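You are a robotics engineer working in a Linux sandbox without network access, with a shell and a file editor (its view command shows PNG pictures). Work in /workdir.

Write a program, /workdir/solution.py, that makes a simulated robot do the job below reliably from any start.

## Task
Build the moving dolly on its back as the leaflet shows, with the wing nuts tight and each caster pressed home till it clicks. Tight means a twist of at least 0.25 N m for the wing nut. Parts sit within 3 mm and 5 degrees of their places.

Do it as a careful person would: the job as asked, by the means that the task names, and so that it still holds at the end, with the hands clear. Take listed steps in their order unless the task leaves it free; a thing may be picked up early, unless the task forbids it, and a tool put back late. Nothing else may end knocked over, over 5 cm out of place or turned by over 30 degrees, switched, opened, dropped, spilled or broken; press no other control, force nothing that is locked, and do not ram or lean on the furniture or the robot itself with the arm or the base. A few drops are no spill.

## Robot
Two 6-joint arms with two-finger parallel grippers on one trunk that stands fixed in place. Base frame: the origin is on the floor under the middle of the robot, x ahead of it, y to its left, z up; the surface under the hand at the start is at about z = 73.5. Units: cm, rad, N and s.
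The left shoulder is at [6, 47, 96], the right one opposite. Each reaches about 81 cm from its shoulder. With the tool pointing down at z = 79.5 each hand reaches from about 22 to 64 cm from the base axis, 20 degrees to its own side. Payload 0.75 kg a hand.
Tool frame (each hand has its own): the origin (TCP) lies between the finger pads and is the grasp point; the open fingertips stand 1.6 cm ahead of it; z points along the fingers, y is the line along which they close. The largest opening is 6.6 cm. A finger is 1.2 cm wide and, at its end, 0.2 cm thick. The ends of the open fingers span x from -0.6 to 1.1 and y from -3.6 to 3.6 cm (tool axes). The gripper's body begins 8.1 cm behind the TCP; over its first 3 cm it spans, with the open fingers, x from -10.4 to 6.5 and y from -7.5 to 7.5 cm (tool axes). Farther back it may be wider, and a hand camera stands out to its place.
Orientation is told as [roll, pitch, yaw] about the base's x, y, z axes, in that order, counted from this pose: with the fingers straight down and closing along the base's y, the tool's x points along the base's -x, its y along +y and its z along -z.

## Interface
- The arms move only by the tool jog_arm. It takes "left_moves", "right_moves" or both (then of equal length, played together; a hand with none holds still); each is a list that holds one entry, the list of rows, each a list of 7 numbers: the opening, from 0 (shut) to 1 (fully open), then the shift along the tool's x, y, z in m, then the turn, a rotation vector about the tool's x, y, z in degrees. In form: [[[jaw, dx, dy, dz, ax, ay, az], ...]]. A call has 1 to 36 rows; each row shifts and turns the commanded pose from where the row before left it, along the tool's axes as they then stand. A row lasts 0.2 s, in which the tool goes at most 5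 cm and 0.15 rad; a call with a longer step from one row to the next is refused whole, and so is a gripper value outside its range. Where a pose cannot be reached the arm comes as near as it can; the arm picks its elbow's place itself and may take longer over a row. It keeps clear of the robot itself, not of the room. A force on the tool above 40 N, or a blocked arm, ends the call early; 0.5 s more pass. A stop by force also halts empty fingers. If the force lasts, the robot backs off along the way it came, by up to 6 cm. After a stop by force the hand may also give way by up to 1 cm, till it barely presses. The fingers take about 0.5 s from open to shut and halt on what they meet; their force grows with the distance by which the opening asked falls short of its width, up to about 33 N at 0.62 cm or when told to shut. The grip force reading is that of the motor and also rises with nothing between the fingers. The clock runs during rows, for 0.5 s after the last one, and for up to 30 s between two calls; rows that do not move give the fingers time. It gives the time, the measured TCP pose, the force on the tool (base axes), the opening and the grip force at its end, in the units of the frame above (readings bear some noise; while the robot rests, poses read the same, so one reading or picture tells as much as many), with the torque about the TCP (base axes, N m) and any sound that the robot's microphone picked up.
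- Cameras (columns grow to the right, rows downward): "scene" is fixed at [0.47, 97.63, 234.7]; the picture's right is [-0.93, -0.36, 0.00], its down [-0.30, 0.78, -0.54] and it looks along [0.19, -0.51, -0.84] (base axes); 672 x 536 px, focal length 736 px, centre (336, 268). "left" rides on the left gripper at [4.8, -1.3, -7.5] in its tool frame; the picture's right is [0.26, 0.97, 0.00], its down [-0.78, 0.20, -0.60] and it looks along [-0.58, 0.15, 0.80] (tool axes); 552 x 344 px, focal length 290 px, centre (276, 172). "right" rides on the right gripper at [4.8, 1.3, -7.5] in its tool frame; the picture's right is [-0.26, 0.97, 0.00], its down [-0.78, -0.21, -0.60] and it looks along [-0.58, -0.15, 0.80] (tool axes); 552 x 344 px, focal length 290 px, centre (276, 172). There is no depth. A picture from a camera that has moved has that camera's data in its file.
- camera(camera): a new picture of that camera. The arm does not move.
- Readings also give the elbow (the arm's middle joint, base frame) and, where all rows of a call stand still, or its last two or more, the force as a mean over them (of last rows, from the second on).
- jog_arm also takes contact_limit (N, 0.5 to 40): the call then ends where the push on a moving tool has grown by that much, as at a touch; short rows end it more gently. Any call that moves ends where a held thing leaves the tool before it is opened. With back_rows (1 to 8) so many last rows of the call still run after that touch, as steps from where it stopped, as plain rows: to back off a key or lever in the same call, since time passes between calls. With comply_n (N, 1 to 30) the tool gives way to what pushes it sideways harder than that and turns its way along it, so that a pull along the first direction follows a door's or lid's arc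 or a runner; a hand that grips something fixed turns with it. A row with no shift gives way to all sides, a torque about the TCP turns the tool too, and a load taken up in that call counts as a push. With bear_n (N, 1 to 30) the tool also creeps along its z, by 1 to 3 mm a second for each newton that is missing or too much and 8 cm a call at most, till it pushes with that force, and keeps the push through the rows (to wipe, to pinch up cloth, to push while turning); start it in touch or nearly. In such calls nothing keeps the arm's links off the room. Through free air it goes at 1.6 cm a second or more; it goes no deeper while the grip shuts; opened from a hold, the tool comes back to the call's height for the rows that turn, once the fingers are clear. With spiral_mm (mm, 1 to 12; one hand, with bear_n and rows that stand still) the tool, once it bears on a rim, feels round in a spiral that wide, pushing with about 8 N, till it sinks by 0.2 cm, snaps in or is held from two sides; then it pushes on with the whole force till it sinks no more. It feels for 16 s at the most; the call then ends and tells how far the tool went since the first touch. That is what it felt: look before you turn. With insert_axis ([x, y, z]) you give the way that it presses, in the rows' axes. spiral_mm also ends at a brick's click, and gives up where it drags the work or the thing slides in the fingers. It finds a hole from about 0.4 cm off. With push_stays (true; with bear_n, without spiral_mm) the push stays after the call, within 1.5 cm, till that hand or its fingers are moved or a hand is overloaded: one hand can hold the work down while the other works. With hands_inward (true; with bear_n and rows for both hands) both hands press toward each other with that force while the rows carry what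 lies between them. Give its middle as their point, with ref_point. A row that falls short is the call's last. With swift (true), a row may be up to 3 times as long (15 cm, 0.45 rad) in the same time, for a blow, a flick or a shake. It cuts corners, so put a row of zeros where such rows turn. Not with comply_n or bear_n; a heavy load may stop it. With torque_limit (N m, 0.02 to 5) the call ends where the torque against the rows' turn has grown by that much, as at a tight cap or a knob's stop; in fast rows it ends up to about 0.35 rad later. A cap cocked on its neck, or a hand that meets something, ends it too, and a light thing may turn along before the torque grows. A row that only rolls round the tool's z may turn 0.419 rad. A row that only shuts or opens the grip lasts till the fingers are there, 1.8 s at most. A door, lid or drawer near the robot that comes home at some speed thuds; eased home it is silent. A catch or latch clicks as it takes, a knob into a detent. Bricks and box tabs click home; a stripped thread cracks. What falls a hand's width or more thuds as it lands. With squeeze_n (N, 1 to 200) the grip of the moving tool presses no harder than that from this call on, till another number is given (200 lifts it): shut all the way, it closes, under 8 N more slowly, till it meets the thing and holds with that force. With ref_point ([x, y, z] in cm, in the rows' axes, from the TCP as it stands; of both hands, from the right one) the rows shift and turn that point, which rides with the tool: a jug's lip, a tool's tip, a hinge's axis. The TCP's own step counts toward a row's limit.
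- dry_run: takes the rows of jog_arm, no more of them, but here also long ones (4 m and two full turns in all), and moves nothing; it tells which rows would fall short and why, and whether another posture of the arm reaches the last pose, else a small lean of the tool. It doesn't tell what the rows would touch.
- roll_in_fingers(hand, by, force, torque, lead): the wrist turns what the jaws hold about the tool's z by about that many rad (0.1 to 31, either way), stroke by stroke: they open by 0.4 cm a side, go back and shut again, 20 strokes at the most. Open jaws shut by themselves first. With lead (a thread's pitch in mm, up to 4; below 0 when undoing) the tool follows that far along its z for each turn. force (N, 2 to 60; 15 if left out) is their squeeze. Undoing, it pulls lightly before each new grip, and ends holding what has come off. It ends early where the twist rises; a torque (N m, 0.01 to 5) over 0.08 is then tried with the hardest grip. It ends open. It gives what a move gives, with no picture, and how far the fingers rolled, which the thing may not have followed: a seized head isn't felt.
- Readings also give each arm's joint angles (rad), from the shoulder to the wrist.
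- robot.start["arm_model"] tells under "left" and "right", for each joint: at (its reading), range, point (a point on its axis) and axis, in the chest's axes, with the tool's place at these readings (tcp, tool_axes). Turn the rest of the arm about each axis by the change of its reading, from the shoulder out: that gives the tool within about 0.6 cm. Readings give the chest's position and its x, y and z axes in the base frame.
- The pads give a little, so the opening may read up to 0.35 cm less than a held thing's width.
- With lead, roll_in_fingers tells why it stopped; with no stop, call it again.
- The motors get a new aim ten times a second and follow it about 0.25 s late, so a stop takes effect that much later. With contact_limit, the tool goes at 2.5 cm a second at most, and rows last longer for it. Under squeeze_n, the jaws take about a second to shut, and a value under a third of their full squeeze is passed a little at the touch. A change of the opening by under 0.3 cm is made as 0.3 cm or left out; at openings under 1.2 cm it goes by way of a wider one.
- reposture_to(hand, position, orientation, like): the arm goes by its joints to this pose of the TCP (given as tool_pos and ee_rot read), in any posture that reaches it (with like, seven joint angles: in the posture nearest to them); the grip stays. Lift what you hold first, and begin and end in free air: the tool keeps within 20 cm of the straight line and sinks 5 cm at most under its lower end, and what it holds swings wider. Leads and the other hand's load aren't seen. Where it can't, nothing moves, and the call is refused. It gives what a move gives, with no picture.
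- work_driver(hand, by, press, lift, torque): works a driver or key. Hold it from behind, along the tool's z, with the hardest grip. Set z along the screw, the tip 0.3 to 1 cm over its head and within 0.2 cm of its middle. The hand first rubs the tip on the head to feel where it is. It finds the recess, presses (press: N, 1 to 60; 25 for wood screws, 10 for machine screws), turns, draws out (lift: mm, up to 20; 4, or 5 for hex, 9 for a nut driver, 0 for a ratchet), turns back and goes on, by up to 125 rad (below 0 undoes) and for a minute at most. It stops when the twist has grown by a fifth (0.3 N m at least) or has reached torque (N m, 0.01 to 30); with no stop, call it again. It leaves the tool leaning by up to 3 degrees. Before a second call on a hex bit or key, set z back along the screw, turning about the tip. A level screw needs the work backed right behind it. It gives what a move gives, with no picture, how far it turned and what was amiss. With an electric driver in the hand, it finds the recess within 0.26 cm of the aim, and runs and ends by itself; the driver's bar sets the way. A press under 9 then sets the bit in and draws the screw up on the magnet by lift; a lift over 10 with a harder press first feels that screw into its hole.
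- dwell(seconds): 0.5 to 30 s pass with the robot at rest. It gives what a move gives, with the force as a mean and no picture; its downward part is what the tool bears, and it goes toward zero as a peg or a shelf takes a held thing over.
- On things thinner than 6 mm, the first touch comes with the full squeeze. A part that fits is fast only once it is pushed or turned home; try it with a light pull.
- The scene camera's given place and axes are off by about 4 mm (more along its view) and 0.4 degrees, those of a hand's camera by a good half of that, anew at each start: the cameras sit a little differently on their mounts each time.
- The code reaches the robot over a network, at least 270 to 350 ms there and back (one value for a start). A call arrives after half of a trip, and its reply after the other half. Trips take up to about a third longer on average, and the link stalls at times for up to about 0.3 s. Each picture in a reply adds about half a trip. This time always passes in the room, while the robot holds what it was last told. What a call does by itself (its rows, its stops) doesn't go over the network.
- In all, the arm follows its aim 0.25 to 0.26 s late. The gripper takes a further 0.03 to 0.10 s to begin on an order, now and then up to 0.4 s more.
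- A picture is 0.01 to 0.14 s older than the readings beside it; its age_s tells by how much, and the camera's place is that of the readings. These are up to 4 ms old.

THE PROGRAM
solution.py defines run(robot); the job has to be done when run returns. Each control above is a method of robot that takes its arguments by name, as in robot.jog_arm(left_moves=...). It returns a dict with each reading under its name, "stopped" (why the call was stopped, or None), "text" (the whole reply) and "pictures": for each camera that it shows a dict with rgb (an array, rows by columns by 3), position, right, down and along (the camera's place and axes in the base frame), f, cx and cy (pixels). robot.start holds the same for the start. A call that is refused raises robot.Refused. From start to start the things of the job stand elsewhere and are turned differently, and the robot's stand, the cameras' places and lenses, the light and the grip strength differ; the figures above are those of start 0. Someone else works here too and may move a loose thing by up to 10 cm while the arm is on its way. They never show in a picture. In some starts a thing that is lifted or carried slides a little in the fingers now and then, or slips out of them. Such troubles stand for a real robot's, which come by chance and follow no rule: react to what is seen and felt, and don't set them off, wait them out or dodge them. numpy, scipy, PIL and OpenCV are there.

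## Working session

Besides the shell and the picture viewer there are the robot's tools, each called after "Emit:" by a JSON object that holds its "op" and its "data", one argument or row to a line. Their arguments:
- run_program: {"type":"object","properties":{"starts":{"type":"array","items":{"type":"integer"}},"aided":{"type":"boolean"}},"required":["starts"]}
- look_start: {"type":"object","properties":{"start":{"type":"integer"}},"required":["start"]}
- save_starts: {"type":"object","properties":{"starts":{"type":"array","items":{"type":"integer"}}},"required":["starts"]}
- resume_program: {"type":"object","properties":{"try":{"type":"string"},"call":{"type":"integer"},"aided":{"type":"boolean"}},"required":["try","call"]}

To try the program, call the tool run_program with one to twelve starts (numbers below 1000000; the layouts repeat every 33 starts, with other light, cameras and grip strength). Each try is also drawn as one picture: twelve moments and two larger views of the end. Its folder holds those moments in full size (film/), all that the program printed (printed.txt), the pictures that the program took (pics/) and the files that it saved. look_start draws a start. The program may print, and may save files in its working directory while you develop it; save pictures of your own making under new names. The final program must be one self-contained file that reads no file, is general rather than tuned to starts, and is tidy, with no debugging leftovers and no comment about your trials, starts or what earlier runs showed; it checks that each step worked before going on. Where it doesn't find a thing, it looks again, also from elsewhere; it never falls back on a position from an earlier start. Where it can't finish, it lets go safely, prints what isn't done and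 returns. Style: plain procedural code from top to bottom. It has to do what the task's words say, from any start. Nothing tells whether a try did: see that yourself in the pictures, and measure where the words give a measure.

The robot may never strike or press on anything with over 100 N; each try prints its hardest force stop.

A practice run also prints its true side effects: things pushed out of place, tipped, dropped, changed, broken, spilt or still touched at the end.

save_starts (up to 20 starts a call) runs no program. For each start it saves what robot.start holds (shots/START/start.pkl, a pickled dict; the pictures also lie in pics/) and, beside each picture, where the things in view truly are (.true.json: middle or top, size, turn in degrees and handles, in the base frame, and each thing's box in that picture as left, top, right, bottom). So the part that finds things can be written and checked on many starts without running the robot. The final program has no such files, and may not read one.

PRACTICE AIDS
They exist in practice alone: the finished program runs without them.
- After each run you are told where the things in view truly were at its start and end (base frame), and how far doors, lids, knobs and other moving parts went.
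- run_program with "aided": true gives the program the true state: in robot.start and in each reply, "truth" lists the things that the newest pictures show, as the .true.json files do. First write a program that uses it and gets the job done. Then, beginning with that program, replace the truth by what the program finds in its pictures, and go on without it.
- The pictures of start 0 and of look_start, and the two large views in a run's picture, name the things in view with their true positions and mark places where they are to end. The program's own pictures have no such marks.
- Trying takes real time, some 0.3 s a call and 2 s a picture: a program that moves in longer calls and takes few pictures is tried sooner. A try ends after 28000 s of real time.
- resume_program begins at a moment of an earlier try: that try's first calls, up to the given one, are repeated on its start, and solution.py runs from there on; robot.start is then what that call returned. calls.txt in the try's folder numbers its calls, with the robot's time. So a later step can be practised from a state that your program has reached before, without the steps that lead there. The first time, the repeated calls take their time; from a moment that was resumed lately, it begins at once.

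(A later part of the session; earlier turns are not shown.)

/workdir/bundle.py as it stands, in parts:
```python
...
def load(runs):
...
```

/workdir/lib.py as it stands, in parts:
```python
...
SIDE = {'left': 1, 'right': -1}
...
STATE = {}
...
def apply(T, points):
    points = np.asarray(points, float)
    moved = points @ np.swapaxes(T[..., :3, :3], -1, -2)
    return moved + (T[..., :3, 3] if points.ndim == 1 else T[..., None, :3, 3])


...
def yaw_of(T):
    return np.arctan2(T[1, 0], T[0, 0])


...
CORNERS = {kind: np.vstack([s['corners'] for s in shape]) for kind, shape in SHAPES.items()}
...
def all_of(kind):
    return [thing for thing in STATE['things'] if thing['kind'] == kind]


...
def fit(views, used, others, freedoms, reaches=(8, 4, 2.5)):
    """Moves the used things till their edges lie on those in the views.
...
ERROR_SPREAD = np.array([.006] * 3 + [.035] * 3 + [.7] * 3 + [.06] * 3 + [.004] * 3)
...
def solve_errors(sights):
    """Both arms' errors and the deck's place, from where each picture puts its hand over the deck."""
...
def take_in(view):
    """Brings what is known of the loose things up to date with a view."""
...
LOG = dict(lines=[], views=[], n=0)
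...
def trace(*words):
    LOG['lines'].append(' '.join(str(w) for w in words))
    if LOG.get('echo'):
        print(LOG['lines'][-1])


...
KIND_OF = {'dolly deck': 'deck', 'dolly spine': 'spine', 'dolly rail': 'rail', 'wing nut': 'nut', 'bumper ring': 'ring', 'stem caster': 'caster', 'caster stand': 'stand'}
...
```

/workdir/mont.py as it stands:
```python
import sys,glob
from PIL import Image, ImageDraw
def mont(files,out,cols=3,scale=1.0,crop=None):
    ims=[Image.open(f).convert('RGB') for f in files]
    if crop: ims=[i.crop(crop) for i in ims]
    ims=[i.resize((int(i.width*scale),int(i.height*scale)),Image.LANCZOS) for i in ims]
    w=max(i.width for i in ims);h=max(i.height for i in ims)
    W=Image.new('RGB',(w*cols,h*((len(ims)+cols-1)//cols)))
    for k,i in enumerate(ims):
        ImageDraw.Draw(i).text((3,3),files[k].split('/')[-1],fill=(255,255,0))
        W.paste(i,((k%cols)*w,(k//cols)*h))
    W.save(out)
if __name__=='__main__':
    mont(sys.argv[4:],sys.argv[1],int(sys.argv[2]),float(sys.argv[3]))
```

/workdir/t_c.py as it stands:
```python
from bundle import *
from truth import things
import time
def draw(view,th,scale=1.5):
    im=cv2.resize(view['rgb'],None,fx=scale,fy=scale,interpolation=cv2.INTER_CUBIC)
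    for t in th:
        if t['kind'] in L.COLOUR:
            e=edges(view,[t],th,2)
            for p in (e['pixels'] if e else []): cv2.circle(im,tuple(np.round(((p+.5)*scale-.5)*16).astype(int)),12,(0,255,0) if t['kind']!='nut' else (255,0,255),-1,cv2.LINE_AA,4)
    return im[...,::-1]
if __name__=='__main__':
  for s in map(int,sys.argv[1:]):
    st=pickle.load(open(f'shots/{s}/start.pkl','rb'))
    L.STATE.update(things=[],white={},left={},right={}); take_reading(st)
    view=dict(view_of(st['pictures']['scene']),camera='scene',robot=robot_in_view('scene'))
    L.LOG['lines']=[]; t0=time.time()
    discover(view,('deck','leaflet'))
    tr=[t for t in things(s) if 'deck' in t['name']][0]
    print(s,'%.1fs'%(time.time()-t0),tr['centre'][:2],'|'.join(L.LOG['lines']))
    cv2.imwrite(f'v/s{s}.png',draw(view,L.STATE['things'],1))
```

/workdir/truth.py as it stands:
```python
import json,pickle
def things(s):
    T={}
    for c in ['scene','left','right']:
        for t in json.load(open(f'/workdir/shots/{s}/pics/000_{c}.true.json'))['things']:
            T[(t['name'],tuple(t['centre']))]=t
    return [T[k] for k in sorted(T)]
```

Emit:
{"op": "run_program", "data": {
  "starts": [0,7,10,19],
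  "aided": true
}}

```text
start 0: the program ran to its end; ended at 185 s after 73 calls; force stops 0; side effects: none; picture: runs/018_start0/film.png
truly, at the start (base frame, cm): dolly deck middle [41.8, -0.2, 76.1], turned -87.0 degrees; dolly spine middle [22.9, 0.3, 74.3], turned -89.0 degrees; dolly rail middle [39.1, 25.0, 75.7], turned -90.0 degrees; dolly rail middle [45.4, 42.1, 75.7], turned -168.0 degrees; bumper ring middle [24.1, -34.7, 74.2], turned -90.0 degrees; bumper ring middle [35.7, -51.7, 74.2], turned 115.0 degrees; bumper ring middle [48.4, -54.8, 74.2], turned 92.0 degrees; bumper ring middle [62.6, -37.2, 74.2], turned -143.0 degrees; stem caster middle [40.3, -34.2, 75.1], turned 1.0 degrees; wing nut middle [22.5, -44.3, 74.7], turned -167.0 degrees; stem caster middle [38.8, -42.0, 78.6], turned 90.0 degrees; wing nut middle [44.0, -24.7, 74.7], turned 53.0 degrees; stem caster middle [32.8, -55.9, 75.4], turned 57.0 degrees; wing nut middle [50.5, -24.4, 74.7], turned -166.0 degrees; stem caster middle [44.4, -29.8, 75.2], turned 138.0 degrees; caster stand middle [42.5, -43.0, 75.2], turned -90.0 degrees
truly, at the end (base frame, cm): dolly deck middle [41.8, -0.2, 76.1], turned -87.0 degrees; dolly spine middle [22.9, 0.3, 74.3], turned -89.0 degrees; dolly rail middle [39.1, 25.0, 75.7], turned -90.0 degrees; dolly rail middle [45.4, 42.1, 75.7], turned -168.0 degrees; bumper ring middle [24.1, -34.7, 74.2], turned -90.0 degrees; bumper ring middle [35.7, -51.7, 74.2], turned 115.0 degrees; bumper ring middle [48.4, -54.8, 74.2], turned 92.0 degrees; bumper ring middle [62.6, -37.2, 74.2], turned -143.0 degrees; wing nut middle [30.9, -29.2, 74.7], turned 99.0 degrees; stem caster middle [40.3, -34.2, 75.1], turned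 1.0 degrees; wing nut middle [22.5, -44.3, 74.7], turned -167.0 degrees; stem caster middle [38.8, -42.0, 78.6], turned 90.0 degrees; wing nut middle [44.0, -24.7, 74.7], turned 53.0 degrees; stem caster middle [32.8, -55.9, 75.4], turned 57.0 degrees; wing nut middle [50.5, -24.4, 74.7], turned -166.0 degrees; stem caster middle [44.4, -29.8, 75.2], turned 138.0 degrees
{'deck': 1, 'leaflet': 1, 'stand': 1, 'spine': 1, 'rail': 2, 'ring': 4, 'caster': 4, 'nut': 5}

start 7: the program ran to its end; ended at 200 s after 77 calls; force stops 0; side effects: none; picture: runs/018_start7/film.png
truly, at the start (base frame, cm): dolly deck middle [39.8, 0.9, 76.1], turned -92.0 degrees; dolly rail middle [37.0, 25.0, 75.7], turned -90.0 degrees; dolly rail middle [44.6, 44.7, 75.7], turned -126.0 degrees; bumper ring middle [26.4, -25.4, 74.2], turned -100.0 degrees; bumper ring middle [27.5, -34.0, 74.2], turned -78.0 degrees; bumper ring middle [49.3, -33.4, 74.2], turned 107.0 degrees; bumper ring middle [70.8, -30.2, 74.2], turned 96.0 degrees; wing nut middle [41.2, -24.2, 74.7], turned -84.0 degrees; stem caster middle [40.4, -49.8, 75.1], turned 98.0 degrees; wing nut middle [59.0, -37.4, 74.7], turned -86.0 degrees; stem caster middle [29.1, -55.4, 75.1], turned -11.0 degrees; wing nut middle [63.0, -21.4, 74.7], turned 170.0 degrees; stem caster middle [42.5, -41.4, 78.6], turned 90.0 degrees; wing nut middle [46.7, -25.4, 74.7], turned -66.0 degrees; stem caster middle [47.7, -51.0, 75.2], turned -96.0 degrees; caster stand middle [38.8, -42.4, 75.2], turned -90.0 degrees
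truly, at the end (base frame, cm): dolly deck middle [39.8, 0.9, 76.1], turned -92.0 degrees; dolly rail middle [37.0, 25.0, 75.7], turned -90.0 degrees; dolly rail middle [44.6, 44.7, 75.7], turned -126.0 degrees; bumper ring middle [26.4, -25.4, 74.2], turned -100.0 degrees; bumper ring middle [27.5, -34.0, 74.2], turned -78.0 degrees; bumper ring middle [49.3, -33.4, 74.2], turned 107.0 degrees; bumper ring middle [70.8, -30.2, 74.2], turned 96.0 degrees; wing nut middle [41.2, -24.2, 74.7], turned -84.0 degrees; stem caster middle [40.4, -49.8, 75.1], turned 98.0 degrees; wing nut middle [59.0, -37.4, 74.7], turned -86.0 degrees; stem caster middle [29.1, -55.4, 75.1], turned -11.0 degrees; wing nut middle [63.0, -21.4, 74.7], turned 170.0 degrees; stem caster middle [42.5, -41.4, 78.6], turned 90.0 degrees; wing nut middle [46.7, -25.4, 74.7], turned -66.0 degrees; stem caster middle [47.7, -51.0, 75.2], turned -96.0 degrees; leaflet middle [68.3, 8.1, 86.8], turned -84.0 degrees
{'deck': 1, 'leaflet': 1, 'stand': 1, 'spine': 1, 'rail': 2, 'ring': 4, 'caster': 3, 'nut': 8}

start 10: the program ran to its end; ended at 191 s after 79 calls; force stops 0; side effects: none; picture: runs/018_start10/film.png
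truly, at the start (base frame, cm): dolly deck middle [42.5, 3.1, 76.1], turned -87.0 degrees; dolly spine middle [22.8, 3.7, 74.3], turned -94.0 degrees; dolly rail middle [36.7, 48.5, 75.7], turned 106.0 degrees; dolly rail middle [51.3, 34.4, 75.7], turned -100.0 degrees; bumper ring middle [54.7, -48.6, 74.2], turned 141.0 degrees; bumper ring middle [24.8, -27.6, 74.2], turned 119.0 degrees; bumper ring middle [52.4, -28.2, 74.2], turned -137.0 degrees; bumper ring middle [73.8, -31.9, 74.2], turned -101.0 degrees; wing nut middle [37.6, -20.7, 74.7], turned -67.0 degrees; stem caster middle [28.2, -37.9, 78.5], turned -57.0 degrees; wing nut middle [25.0, -18.3, 74.7], turned -168.0 degrees; stem caster middle [37.0, -27.0, 75.1], turned 95.0 degrees; wing nut middle [60.9, -28.2, 74.7], turned 158.0 degrees; stem caster middle [27.8, -46.6, 75.1], turned -83.0 degrees; wing nut middle [38.0, -49.4, 74.7], turned -7.0 degrees; stem caster middle [53.6, -37.0, 78.6], turned 90.0 degrees
truly, at the end (base frame, cm): dolly deck middle [42.5, 3.1, 76.1], turned -87.0 degrees; dolly spine middle [22.8, 3.7, 74.3], turned -94.0 degrees; dolly rail middle [36.7, 48.5, 75.7], turned 106.0 degrees; dolly rail middle [51.3, 34.4, 75.7], turned -100.0 degrees; bumper ring middle [54.7, -48.6, 74.2], turned 141.0 degrees; bumper ring middle [52.4, -28.2, 74.2], turned -137.0 degrees; bumper ring middle [73.8, -31.9, 74.2], turned -101.0 degrees; stem caster middle [28.2, -37.9, 78.5], turned -57.0 degrees; wing nut middle [25.0, -18.3, 74.7], turned -168.0 degrees; stem caster middle [37.0, -27.0, 75.1], turned 95.0 degrees; wing nut middle [60.9, -28.2, 74.7], turned 158.0 degrees; stem caster middle [27.8, -46.6, 75.1], turned -83.0 degrees; wing nut middle [38.0, -49.4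, 74.7], turned -7.0 degrees; stem caster middle [53.6, -37.0, 78.6], turned 90.0 degrees; leaflet middle [72.4, 3.5, 86.8], turned -97.0 degrees; caster stand middle [42.5, -38.0, 75.2], turned -90.0 degrees
{'deck': 1, 'leaflet': 1, 'stand': 1, 'spine': 1, 'rail': 2, 'ring': 4, 'caster': 3, 'nut': 6}

start 19: the program ran to its end; ended at 197 s after 77 calls; force stops 0; side effects: none; picture: runs/018_start19/film.png
truly, at the start (base frame, cm): dolly deck middle [48.6, 10.6, 76.1], turned -94.0 degrees; dolly spine middle [27.3, 6.0, 74.3], turned -92.0 degrees; dolly rail middle [48.8, 35.9, 75.7], turned -87.0 degrees; dolly rail middle [47.1, 53.6, 75.7], turned 25.0 degrees; bumper ring middle [34.6, -24.2, 74.2], turned -90.0 degrees; bumper ring middle [42.9, -24.5, 74.2], turned -85.0 degrees; bumper ring middle [44.4, -16.1, 74.2], turned 76.0 degrees; bumper ring middle [54.2, -15.2, 74.2], turned 116.0 degrees; wing nut middle [34.8, -17.1, 74.7], turned -164.0 degrees; stem caster middle [36.4, -32.0, 78.6], turned 90.0 degrees; wing nut middle [42.9, -41.0, 74.7], turned 164.0 degrees; stem caster middle [51.9, -23.4, 75.1], turned -107.0 degrees; wing nut middle [32.6, -40.6, 74.7], turned 8.0 degrees; stem caster middle [69.2, -24.8, 75.1], turned -138.0 degrees; wing nut middle [61.2, -16.8, 74.7], turned 86.0 degrees; stem caster middle [73.3, -34.6, 75.1], turned 8.0 degrees
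truly, at the end (base frame, cm): dolly deck middle [48.6, 10.6, 76.1], turned -94.0 degrees; dolly spine middle [27.3, 6.0, 74.3], turned -92.0 degrees; dolly rail middle [48.8, 35.9, 75.7], turned -87.0 degrees; dolly rail middle [47.1, 53.6, 75.7], turned 25.0 degrees; bumper ring middle [34.6, -24.2, 74.2], turned -90.0 degrees; bumper ring middle [42.9, -24.5, 74.2], turned -85.0 degrees; bumper ring middle [44.4, -16.1, 74.2], turned 76.0 degrees; bumper ring middle [54.2, -15.2, 74.2], turned 116.0 degrees; wing nut middle [34.8, -17.1, 74.7], turned -164.0 degrees; stem caster middle [36.4, -32.0, 78.6], turned 90.0 degrees; wing nut middle [42.9, -41.0, 74.7], turned 164.0 degrees; stem caster middle [51.9, -23.4, 75.1], turned -107.0 degrees; wing nut middle [32.6, -40.6, 74.7], turned 8.0 degrees; stem caster middle [69.2, -24.8, 75.1], turned -138.0 degrees; wing nut middle [61.2, -16.8, 74.7], turned 86.0 degrees; stem caster middle [73.3, -34.6, 75.1], turned 8.0 degrees
{'deck': 1, 'leaflet': 1, 'stand': 1, 'spine': 1, 'rail': 2, 'ring': 4, 'caster': 5, 'nut': 4}
```

```bash
cd /workdir && cat > t_d.py <<'E'
from bundle import *
from truth import things
from t_c import draw
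import time
def truth_for(s):
    return [(L.KIND_OF[t['name']],np.array(t['centre']),t) for t in things(s%33) if t['name'] in L.KIND_OF]
def centre(t):
    c=apply(t['T'],L.CORNERS[t['kind']]); return (c.min(0)+c.max(0))/2
def compare(s):
    out=[];tr=truth_for(s)
    for k,c,t in tr:
        d=[np.hypot(*(centre(o)-c)[:2]) for o in L.all_of(k)]
        if not d or min(d)>(2.6 if k=='caster' else 1): out.append('MISS %s %s tilt %s'%(k,c[:2],t.get('tilt')))
    for o in L.STATE['things']:
        d=[np.hypot(*(centre(o)-c)[:2]) for k,c,t in tr if k==o['kind']]
        if o['kind']!='leaflet' and (not d or min(d)>(2.6 if o['kind']=='caster' else 1)): out.append('extra %s %s'%(o['kind'],centre(o)[:2].round(1)))
    return out
if __name__=='__main__':
  for name in sys.argv[1:]:
    s=int(name.split('start')[1]); vs=load([name+'/../'+name][:0] or []) 
    D=pickle.load(open(f'runs/{name}/trace.pkl','rb'))
    L.STATE.update(pickle.loads(D['states']['surveyed']))
    vs=[v for v in D['views'] if v['tag']=='take_in']
    L.STATE['things']=[L.STATE['deck']]+[dict(t) for t in vs[0]['things'] if t['kind']=='leaflet']; L.LOG['lines']=[]; t0=time.time()
    for k,v in enumerate(vs):
        rgb=cv2.imdecode(v['png'],1); view=dict(v['view'],rgb=rgb,image=cv2.GaussianBlur(rgb.astype(np.float32),(0,0),0.6))
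        L.trace('=== ',k); take_in(view)
        cv2.imwrite(f'v/d{s}_{k:02d}.png',draw(view,L.STATE['things'],1.3))
    open(f'v/d{s}.txt','w').write('\n'.join(L.LOG['lines']))
    pickle.dump(dict(L.STATE),open(f'v/state{s%33}.pkl','wb'))
    print(name,len(vs),'%.0fs'%(time.time()-t0),{k:len(L.all_of(k)) for k in L.COLOUR if len(L.all_of(k))!=dict(rail=2,nut=4,ring=4,caster=4).get(k,1)},compare(s),flush=True)
E
export OMP_NUM_THREADS=1; (python3 t_d.py 018_start0 018_start7 & python3 t_d.py 018_start10 018_start19; wait); grep -h "^found nut\|^found caster\|FORGET" v/d7.txt v/d10.txt | cut -c1-110
```

```text
018_start0 18 24s {'nut': 5} ['extra nut [ 30.6 -29.1]', 'extra nut [48.6 33.9]']
018_start10 21 25s {'caster': 3, 'nut': 6} ['MISS caster [ 28.2 -37.9] tilt 5', 'extra stand [ 42.2 -37.4]', 'extra nut [ 56.5 -37.2]', 'extra nut [54.7 18. ]']
018_start7 20 37s {'caster': 3, 'nut': 9} ['MISS ring [ 49.3 -33.4] tilt 0', 'MISS ring [ 70.8 -30.2] tilt 0', 'MISS caster [ 47.7 -51. ] tilt 70', 'MISS nut [ 59.  -37.4] tilt 0', 'MISS nut [ 63.  -21.4] tilt 0', 'extra ring [ 49.8 -34.3]', 'extra nut [ 63.5 -22.4]', 'extra nut [ 59.2 -38.5]', 'extra spine [18.7  6.4]', 'extra ring [ 71.1 -31.3]', 'extra nut [83.2 60.8]', 'extra nut [84.2 63.6]', 'extra nut [80.8 59.5]', 'extra nut [51.7 -3.5]', 'extra nut [52.7  1.6]']
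018_start19 20 36s {} ['MISS ring [ 34.6 -24.2] tilt 0', 'MISS ring [ 42.9 -24.5] tilt 0', 'MISS ring [ 44.4 -16.1] tilt 0', 'MISS ring [ 54.2 -15.2] tilt 0', 'MISS nut [ 34.8 -17.1] tilt 0', 'MISS nut [ 42.9 -41. ] tilt 0', 'MISS nut [ 61.2 -16.8] tilt 0', 'extra nut [ 62.3 -18.2]', 'extra stand [ 48.3 -34.2]', 'extra ring [ 55.4 -16.4]', 'extra ring [ 43.9 -25.5]', 'extra ring [ 35.6 -25. ]', 'extra ring [ 45.6 -17.1]', 'extra nut [ 36.  -17.9]', 'extra nut [ 43.5 -42. ]']
found caster [ 42.7  -43.29  76.97] score 1.07 match 0.93 seen 154 doubt 0.09
found nut [ 63.5  -22.27  73.52] score 1.31 match 0.83 seen 55 doubt 0.17
found nut [ 47.07 -26.23  73.51] score 1.31 match 0.91 seen 58 doubt 0.10
found nut [ 59.26 -38.39  73.52] score 1.15 match 0.89 seen 61 doubt 0.14
found caster [ 39.   -51.73  75.51] score 0.48 match 0.85 seen 117 doubt 0.18
found nut [ 41.62 -24.91  73.51] score 1.26 match 0.92 seen 58 doubt 0.10
found caster [ 28.33 -54.18  75.48] score 1.11 match 0.96 seen 153 doubt 0.08
found nut [53.24 38.44 73.51] score 1.04 match 0.55 seen 50 doubt 0.07
FORGET nut [53.24 38.44 73.51]
found nut [83.17 60.78 73.5 ] score 1.09 match 0.78 seen 63 doubt 0.17
found nut [84.22 63.65 73.51] score 1.01 match 0.65 seen 59 doubt 0.17
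found nut [80.77 59.45 73.55] score 1.03 match 0.62 seen 57 doubt 0.15
found nut [51.75 -3.46 73.51] score 0.58 match 0.58 seen 10 doubt 0.34
found nut [52.67  1.56 73.52] score 0.56 match 0.57 seen 50 doubt 0.12
found caster [ 34.99 -27.73  75.47] score 1.25 match 0.94 seen 144 doubt 0.05
found nut [ 37.   -20.24  73.51] score 1.47 match 0.99 seen 59 doubt 0.07
found nut [ 24.42 -18.01  73.5 ] score 1.34 match 0.98 seen 57 doubt 0.10
found caster [ 53.17 -37.61  76.99] score 0.69 match 0.87 seen 214 doubt 0.05
found nut [ 60.39 -27.57  73.51] score 1.25 match 0.95 seen 57 doubt 0.07
found nut [ 37.74 -48.92  73.5 ] score 1.44 match 0.95 seen 60 doubt 0.07
found nut [ 24.21 -35.61  73.51] score 0.54 match 0.62 seen 34 doubt 0.18
found nut [ 56.55 -37.25  73.51] score 0.65 match 0.55 seen 57 doubt 0.11
FORGET nut [ 24.21 -35.61  73.51]
found caster [ 28.87 -45.06  75.48] score 1.07 match 0.92 seen 119 doubt 0.07
found nut [37.   21.46 75.32] score 0.52 match 0.55 seen 57 doubt 0.17
FORGET nut [37.   21.46 75.31]
found nut [54.68 18.03 73.5 ] score 0.63 match 0.59 seen 46 doubt 0.10
```

```bash
cd /workdir && for s in 0 7 10 19; do grep "^deck" runs/018_start$s/trace.txt; python3 - <<E
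from lib import *
S=pickle.loads(pickle.load(open('runs/018_start$s/trace.pkl','rb'))['states']['surveyed'])
np.set_printoptions(precision=3)
for h in SIDE: print(' ',h[0],S[h]['errors'])
st=pickle.load(open('shots/$s/start.pkl','rb')); print('  chest',st.get('chest position'))
E
done; python3 mont.py v/m.png 3 0.62 v/d7_0[0-8].png
```

```text
deck [43.71  0.83 73.5 ] -86.1791126842269
deck [41.3   0.01 73.5 ] -86.6576492713366
  l [ 0.001  0.001  0.003 -0.018  0.035 -0.012  0.044  0.069  0.019  0.077 -0.025 -0.023 -0.003 -0.001  0.   ]
  r [ 0.001 -0.001  0.005  0.012  0.004 -0.001 -0.044 -0.069  0.097  0.076  0.042  0.001  0.003 -0.003 -0.   ]
  chest [0.0, 0.01, 96.0]
deck [38.76 -1.36 73.5 ] -91.51373655854673
deck [39.74  0.46 73.5 ] -92.16800304377965
  l [ 0.007 -0.001  0.002  0.007 -0.    -0.036  0.326  0.041  0.024  0.032 -0.034  0.006 -0.001 -0.001  0.   ]
  r [ 0.009  0.     0.001 -0.044 -0.007  0.085 -0.324 -0.041  0.024  0.109  0.001 -0.052  0.001  0.001  0.001]
  chest [-0.01, 0.0, 95.99]
deck [43.05  2.98 73.5 ] -87.5387493779988
deck [42.59  2.66 73.5 ] -87.72435450864592
  l [-0.012 -0.    -0.003  0.073 -0.038 -0.136 -0.221  0.39   0.072  0.095 -0.044 -0.015 -0.002  0.001  0.002]
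  r [-0.013 -0.003  0.003  0.025  0.017  0.106  0.22  -0.39   0.016  0.113  0.008 -0.004 -0.002 -0.002  0.001]
  chest [0.01, -0.01, 95.99]
deck [49.77 10.9  73.51] -93.6951906970755
deck [48.92 10.3  73.5 ] -94.28481949070749
  l [ 0.013  0.001 -0.    -0.022  0.001 -0.041  0.513 -0.08   0.121  0.08   0.014 -0.039  0.    -0.     0.001]
  r [ 0.016  0.002  0.001 -0.067 -0.029 -0.052 -0.512  0.08   0.147  0.027  0.009 -0.011 -0.002  0.001 -0.001]
  chest [-0.01, 0.01, 96.0]
```

View /workdir/v/m.png

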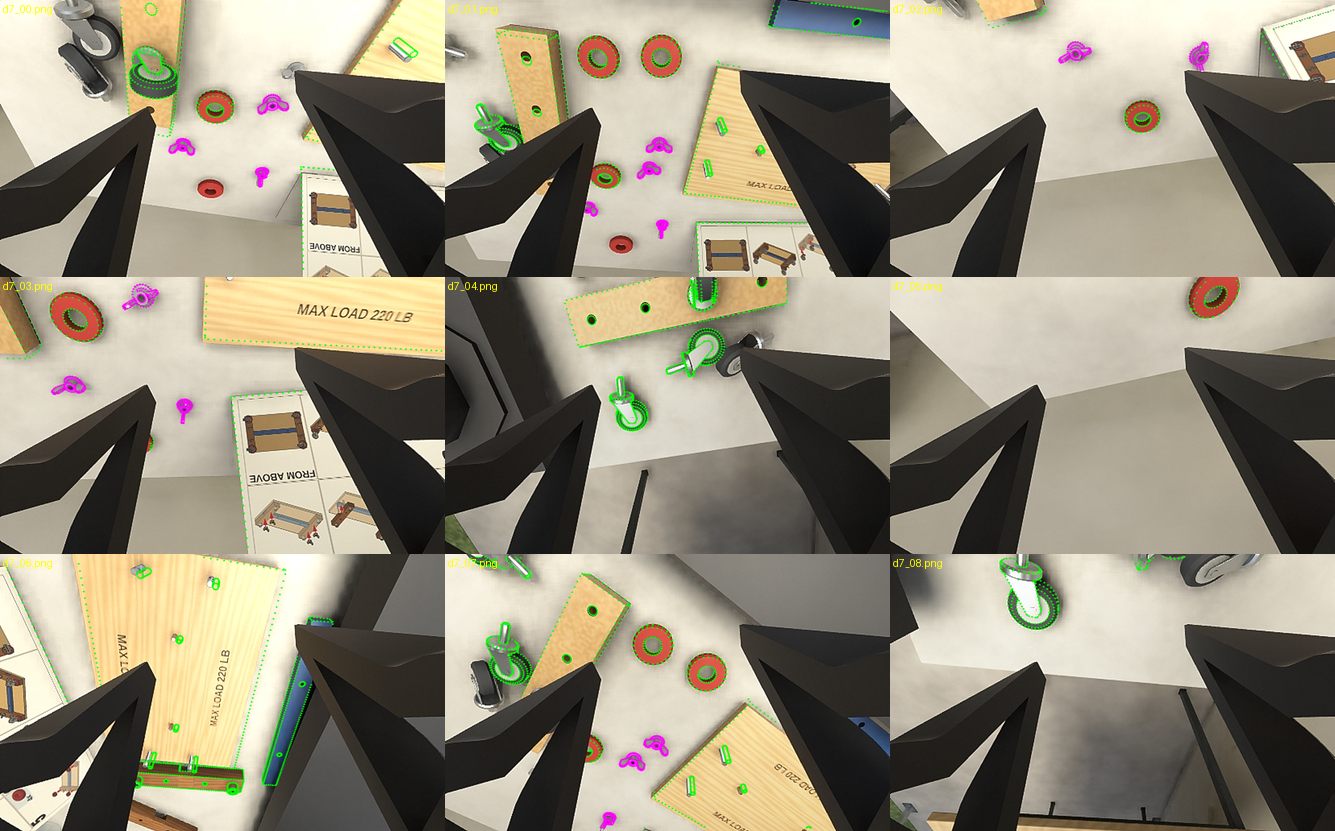

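```bash
cd /workdir && cat > t_e.py <<'E'
from bundle import *
from truth import things
np.set_printoptions(precision=3)
for name in sys.argv[1:]:
    s=int(name.split('start')[1]); D=pickle.load(open(f'runs/{name}/trace.pkl','rb'))
    S=pickle.loads(D['states'].get('surveyed') or D['states']['calibrated']); L.STATE.update(S)
    sights=[]
    for v in D['views']:
        if v['tag']!='sight' or v['used'][0]['match']<0.72 or v['used'][0]['seen']<50: continue
        rgb=cv2.imdecode(v['png'],1); view=dict(v['view'],rgb=rgb,image=cv2.GaussianBlur(rgb.astype(np.float32),(0,0),0.6))
        seen=dict(v['used'][0]); doubt=fit([view],[seen],[],[([seen],view['T'],[.5]*3+[.015]*3)],(6,4,2.5))+np.diag([0.03] * 3 + [0.0012] * 3) ** 2
        sights.append(dict(hand=view['camera'],q=view['q'],deck=inv(view['T'])@seen['T'],weight=np.linalg.cholesky(inv(doubt)).T))
    tr=[t for t in things(s%33) if 'deck' in t['name']][0]
    for foot,waist in ((.7,.006),(.1,.012),(.02,.02)):
        L.ERROR_SPREAD[6:8]=foot; L.ERROR_SPREAD[0]=waist
        off=solve_errors(sights); T=L.STATE['deck']['T']
        print(name,foot,waist,'rms %.2f'%np.sqrt((off**2).mean()),'deck err',(T[:2,3]-tr['centre'][:2]).round(2),'%.1f'%(np.degrees(yaw_of(T))-tr['yaw']),[L.STATE[h]['errors'][[0,6,7]] for h in SIDE])
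E
python3 t_e.py 018_start0 018_start7 018_start10 018_start19
```

```text
018_start0 0.7 0.006 rms 2.06 deck err [-0.49  0.21] 0.3 [array([0.001, 0.044, 0.061]), array([ 0.001, -0.044, -0.061])]
018_start0 0.1 0.012 rms 2.06 deck err [-0.47  0.25] 0.4 [array([-0.001,  0.002,  0.036]), array([ 0.001, -0.002, -0.036])]
018_start0 0.02 0.02 rms 2.07 deck err [-0.45  0.25] 0.4 [array([-0.002,  0.   ,  0.003]), array([ 0.001, -0.   , -0.003])]
018_start7 0.7 0.006 rms 2.28 deck err [-0.06 -0.45] -0.2 [array([0.007, 0.321, 0.038]), array([ 0.009, -0.321, -0.038])]
018_start7 0.1 0.012 rms 2.28 deck err [-0.08 -0.23] 0.2 [array([0.001, 0.011, 0.04 ]), array([ 0.016, -0.011, -0.04 ])]
018_start7 0.02 0.02 rms 2.29 deck err [-0.06 -0.21] 0.2 [array([-0.001,  0.   ,  0.004]), array([ 0.015, -0.   , -0.004])]
018_start10 0.7 0.006 rms 1.52 deck err [ 0.1  -0.45] -0.8 [array([-0.012, -0.221,  0.37 ]), array([-0.014,  0.22 , -0.37 ])]
018_start10 0.1 0.012 rms 1.55 deck err [ 0.26 -0.6 ] -1.0 [array([-0.012, -0.007,  0.197]), array([-0.022,  0.007, -0.197])]
018_start10 0.02 0.02 rms 1.86 deck err [ 0.41 -0.59] -1.1 [array([-0.017, -0.   ,  0.017]), array([-0.027,  0.   , -0.017])]
018_start19 0.7 0.006 rms 1.72 deck err [ 0.31 -0.3 ] -0.3 [array([ 0.013,  0.509, -0.068]), array([ 0.016, -0.508,  0.068])]
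018_start19 0.1 0.012 rms 1.69 deck err [0.14 0.13] 0.3 [array([ 0.005,  0.018, -0.001]), array([ 0.028, -0.017,  0.   ])]
018_start19 0.02 0.02 rms 1.69 deck err [0.13 0.14] 0.4 [array([0.005, 0.   , 0.   ]), array([ 0.029, -0.   , -0.   ])]
```

```bash
cd /workdir && grep -n "===\|caster" v/d10.txt | head -40 | cut -c1-110; python3 mont.py v/m.png 3 0.62 v/d10_0[0-5].png; python3 - <<'E'
from truth import things
for s in range(33):
    c=[(t['centre'],t['yaw'],t['tilt']) for t in things(s) if t['name']=='stem caster' and not 93<=t['tilt']<=99 and not (t['tilt']<1)]
    o=[(t['name'],t['centre'],t['tilt']) for t in things(s) if t['name']!='stem caster' and t['name']!='leaflet' and t.get('tilt',0)>1]
    if c or o: print(s,c,o)
E
```

```text
1:===  0
6:found caster [ 34.99 -27.73  75.47] score 1.25 match 0.94 seen 144 doubt 0.05
15:===  1
16:refit caster [ 34.97 -27.69  75.48] by 0.06 share 0.52 match 0.99 seen 85 doubt 0.28
24:found caster [ 53.17 -37.61  76.99] score 0.69 match 0.87 seen 214 doubt 0.05
33:===  2
34:refit caster [ 53.27 -37.38  77.01] by 0.25 share 0.93 match 0.83 seen 173 doubt 0.19
36:refit caster [ 34.98 -27.66  75.47] by 0.03 share 1.00 match 0.91 seen 162 doubt 0.19
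39:rejected caster [ 23.88 -30.48  75.41] score 0.73 match 0.51 seen 129 doubt 0.22
48:===  3
51:refit caster [ 34.99 -27.77  75.47] by 0.11 share 0.87 match 0.94 seen 125 doubt 0.09
58:===  4
62:===  5
64:refit caster [ 53.16 -37.36  76.98] by 0.12 share 0.75 match 0.81 seen 113 doubt 0.12
70:rejected caster [69.24 -9.33 75.46] score 0.71 match 0.33 seen 95 doubt 0.45
79:===  6
83:refit caster [ 35.09 -27.74  75.46] by 0.11 share 1.00 match 0.90 seen 155 doubt 0.10
90:found caster [ 28.87 -45.06  75.48] score 1.07 match 0.92 seen 119 doubt 0.07
91:rejected caster [ 31.38 -39.51  75.47] score 0.84 match 0.50 seen 81 doubt 0.32
96:===  7
100:rejected caster [ 64.22 -16.53  75.35] score 0.60 match 0.31 seen 87 doubt 0.26
104:===  8
108:===  9
110:refit caster [ 35.03 -27.72  75.46] by 0.07 share 0.83 match 0.95 seen 121 doubt 0.12
117:===  10
118:refit caster [ 28.81 -45.11  75.47] by 0.08 share 0.93 match 0.90 seen 138 doubt 0.06
128:===  11
140:===  12
149:===  13
157:===  14
163:===  15
167:===  16
173:===  17
177:===  18
189:===  19
197:===  20
0 [([32.8, -55.9, 75.4], 57.0, 102)] []
7 [([47.7, -51.0, 75.2], -96.0, 70)] []
10 [([28.2, -37.9, 78.5], -57.0, 5)] []
15 [([33.9, -51.7, 77.6], 76.0, 17)] []
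18 [([47.3, -34.1, 78.5], 3.0, 4)] []
20 [([27.0, -25.5, 75.6], -29.0, 86)] []
25 [([42.2, -34.0, 77.5], -118.0, 19)] []
```

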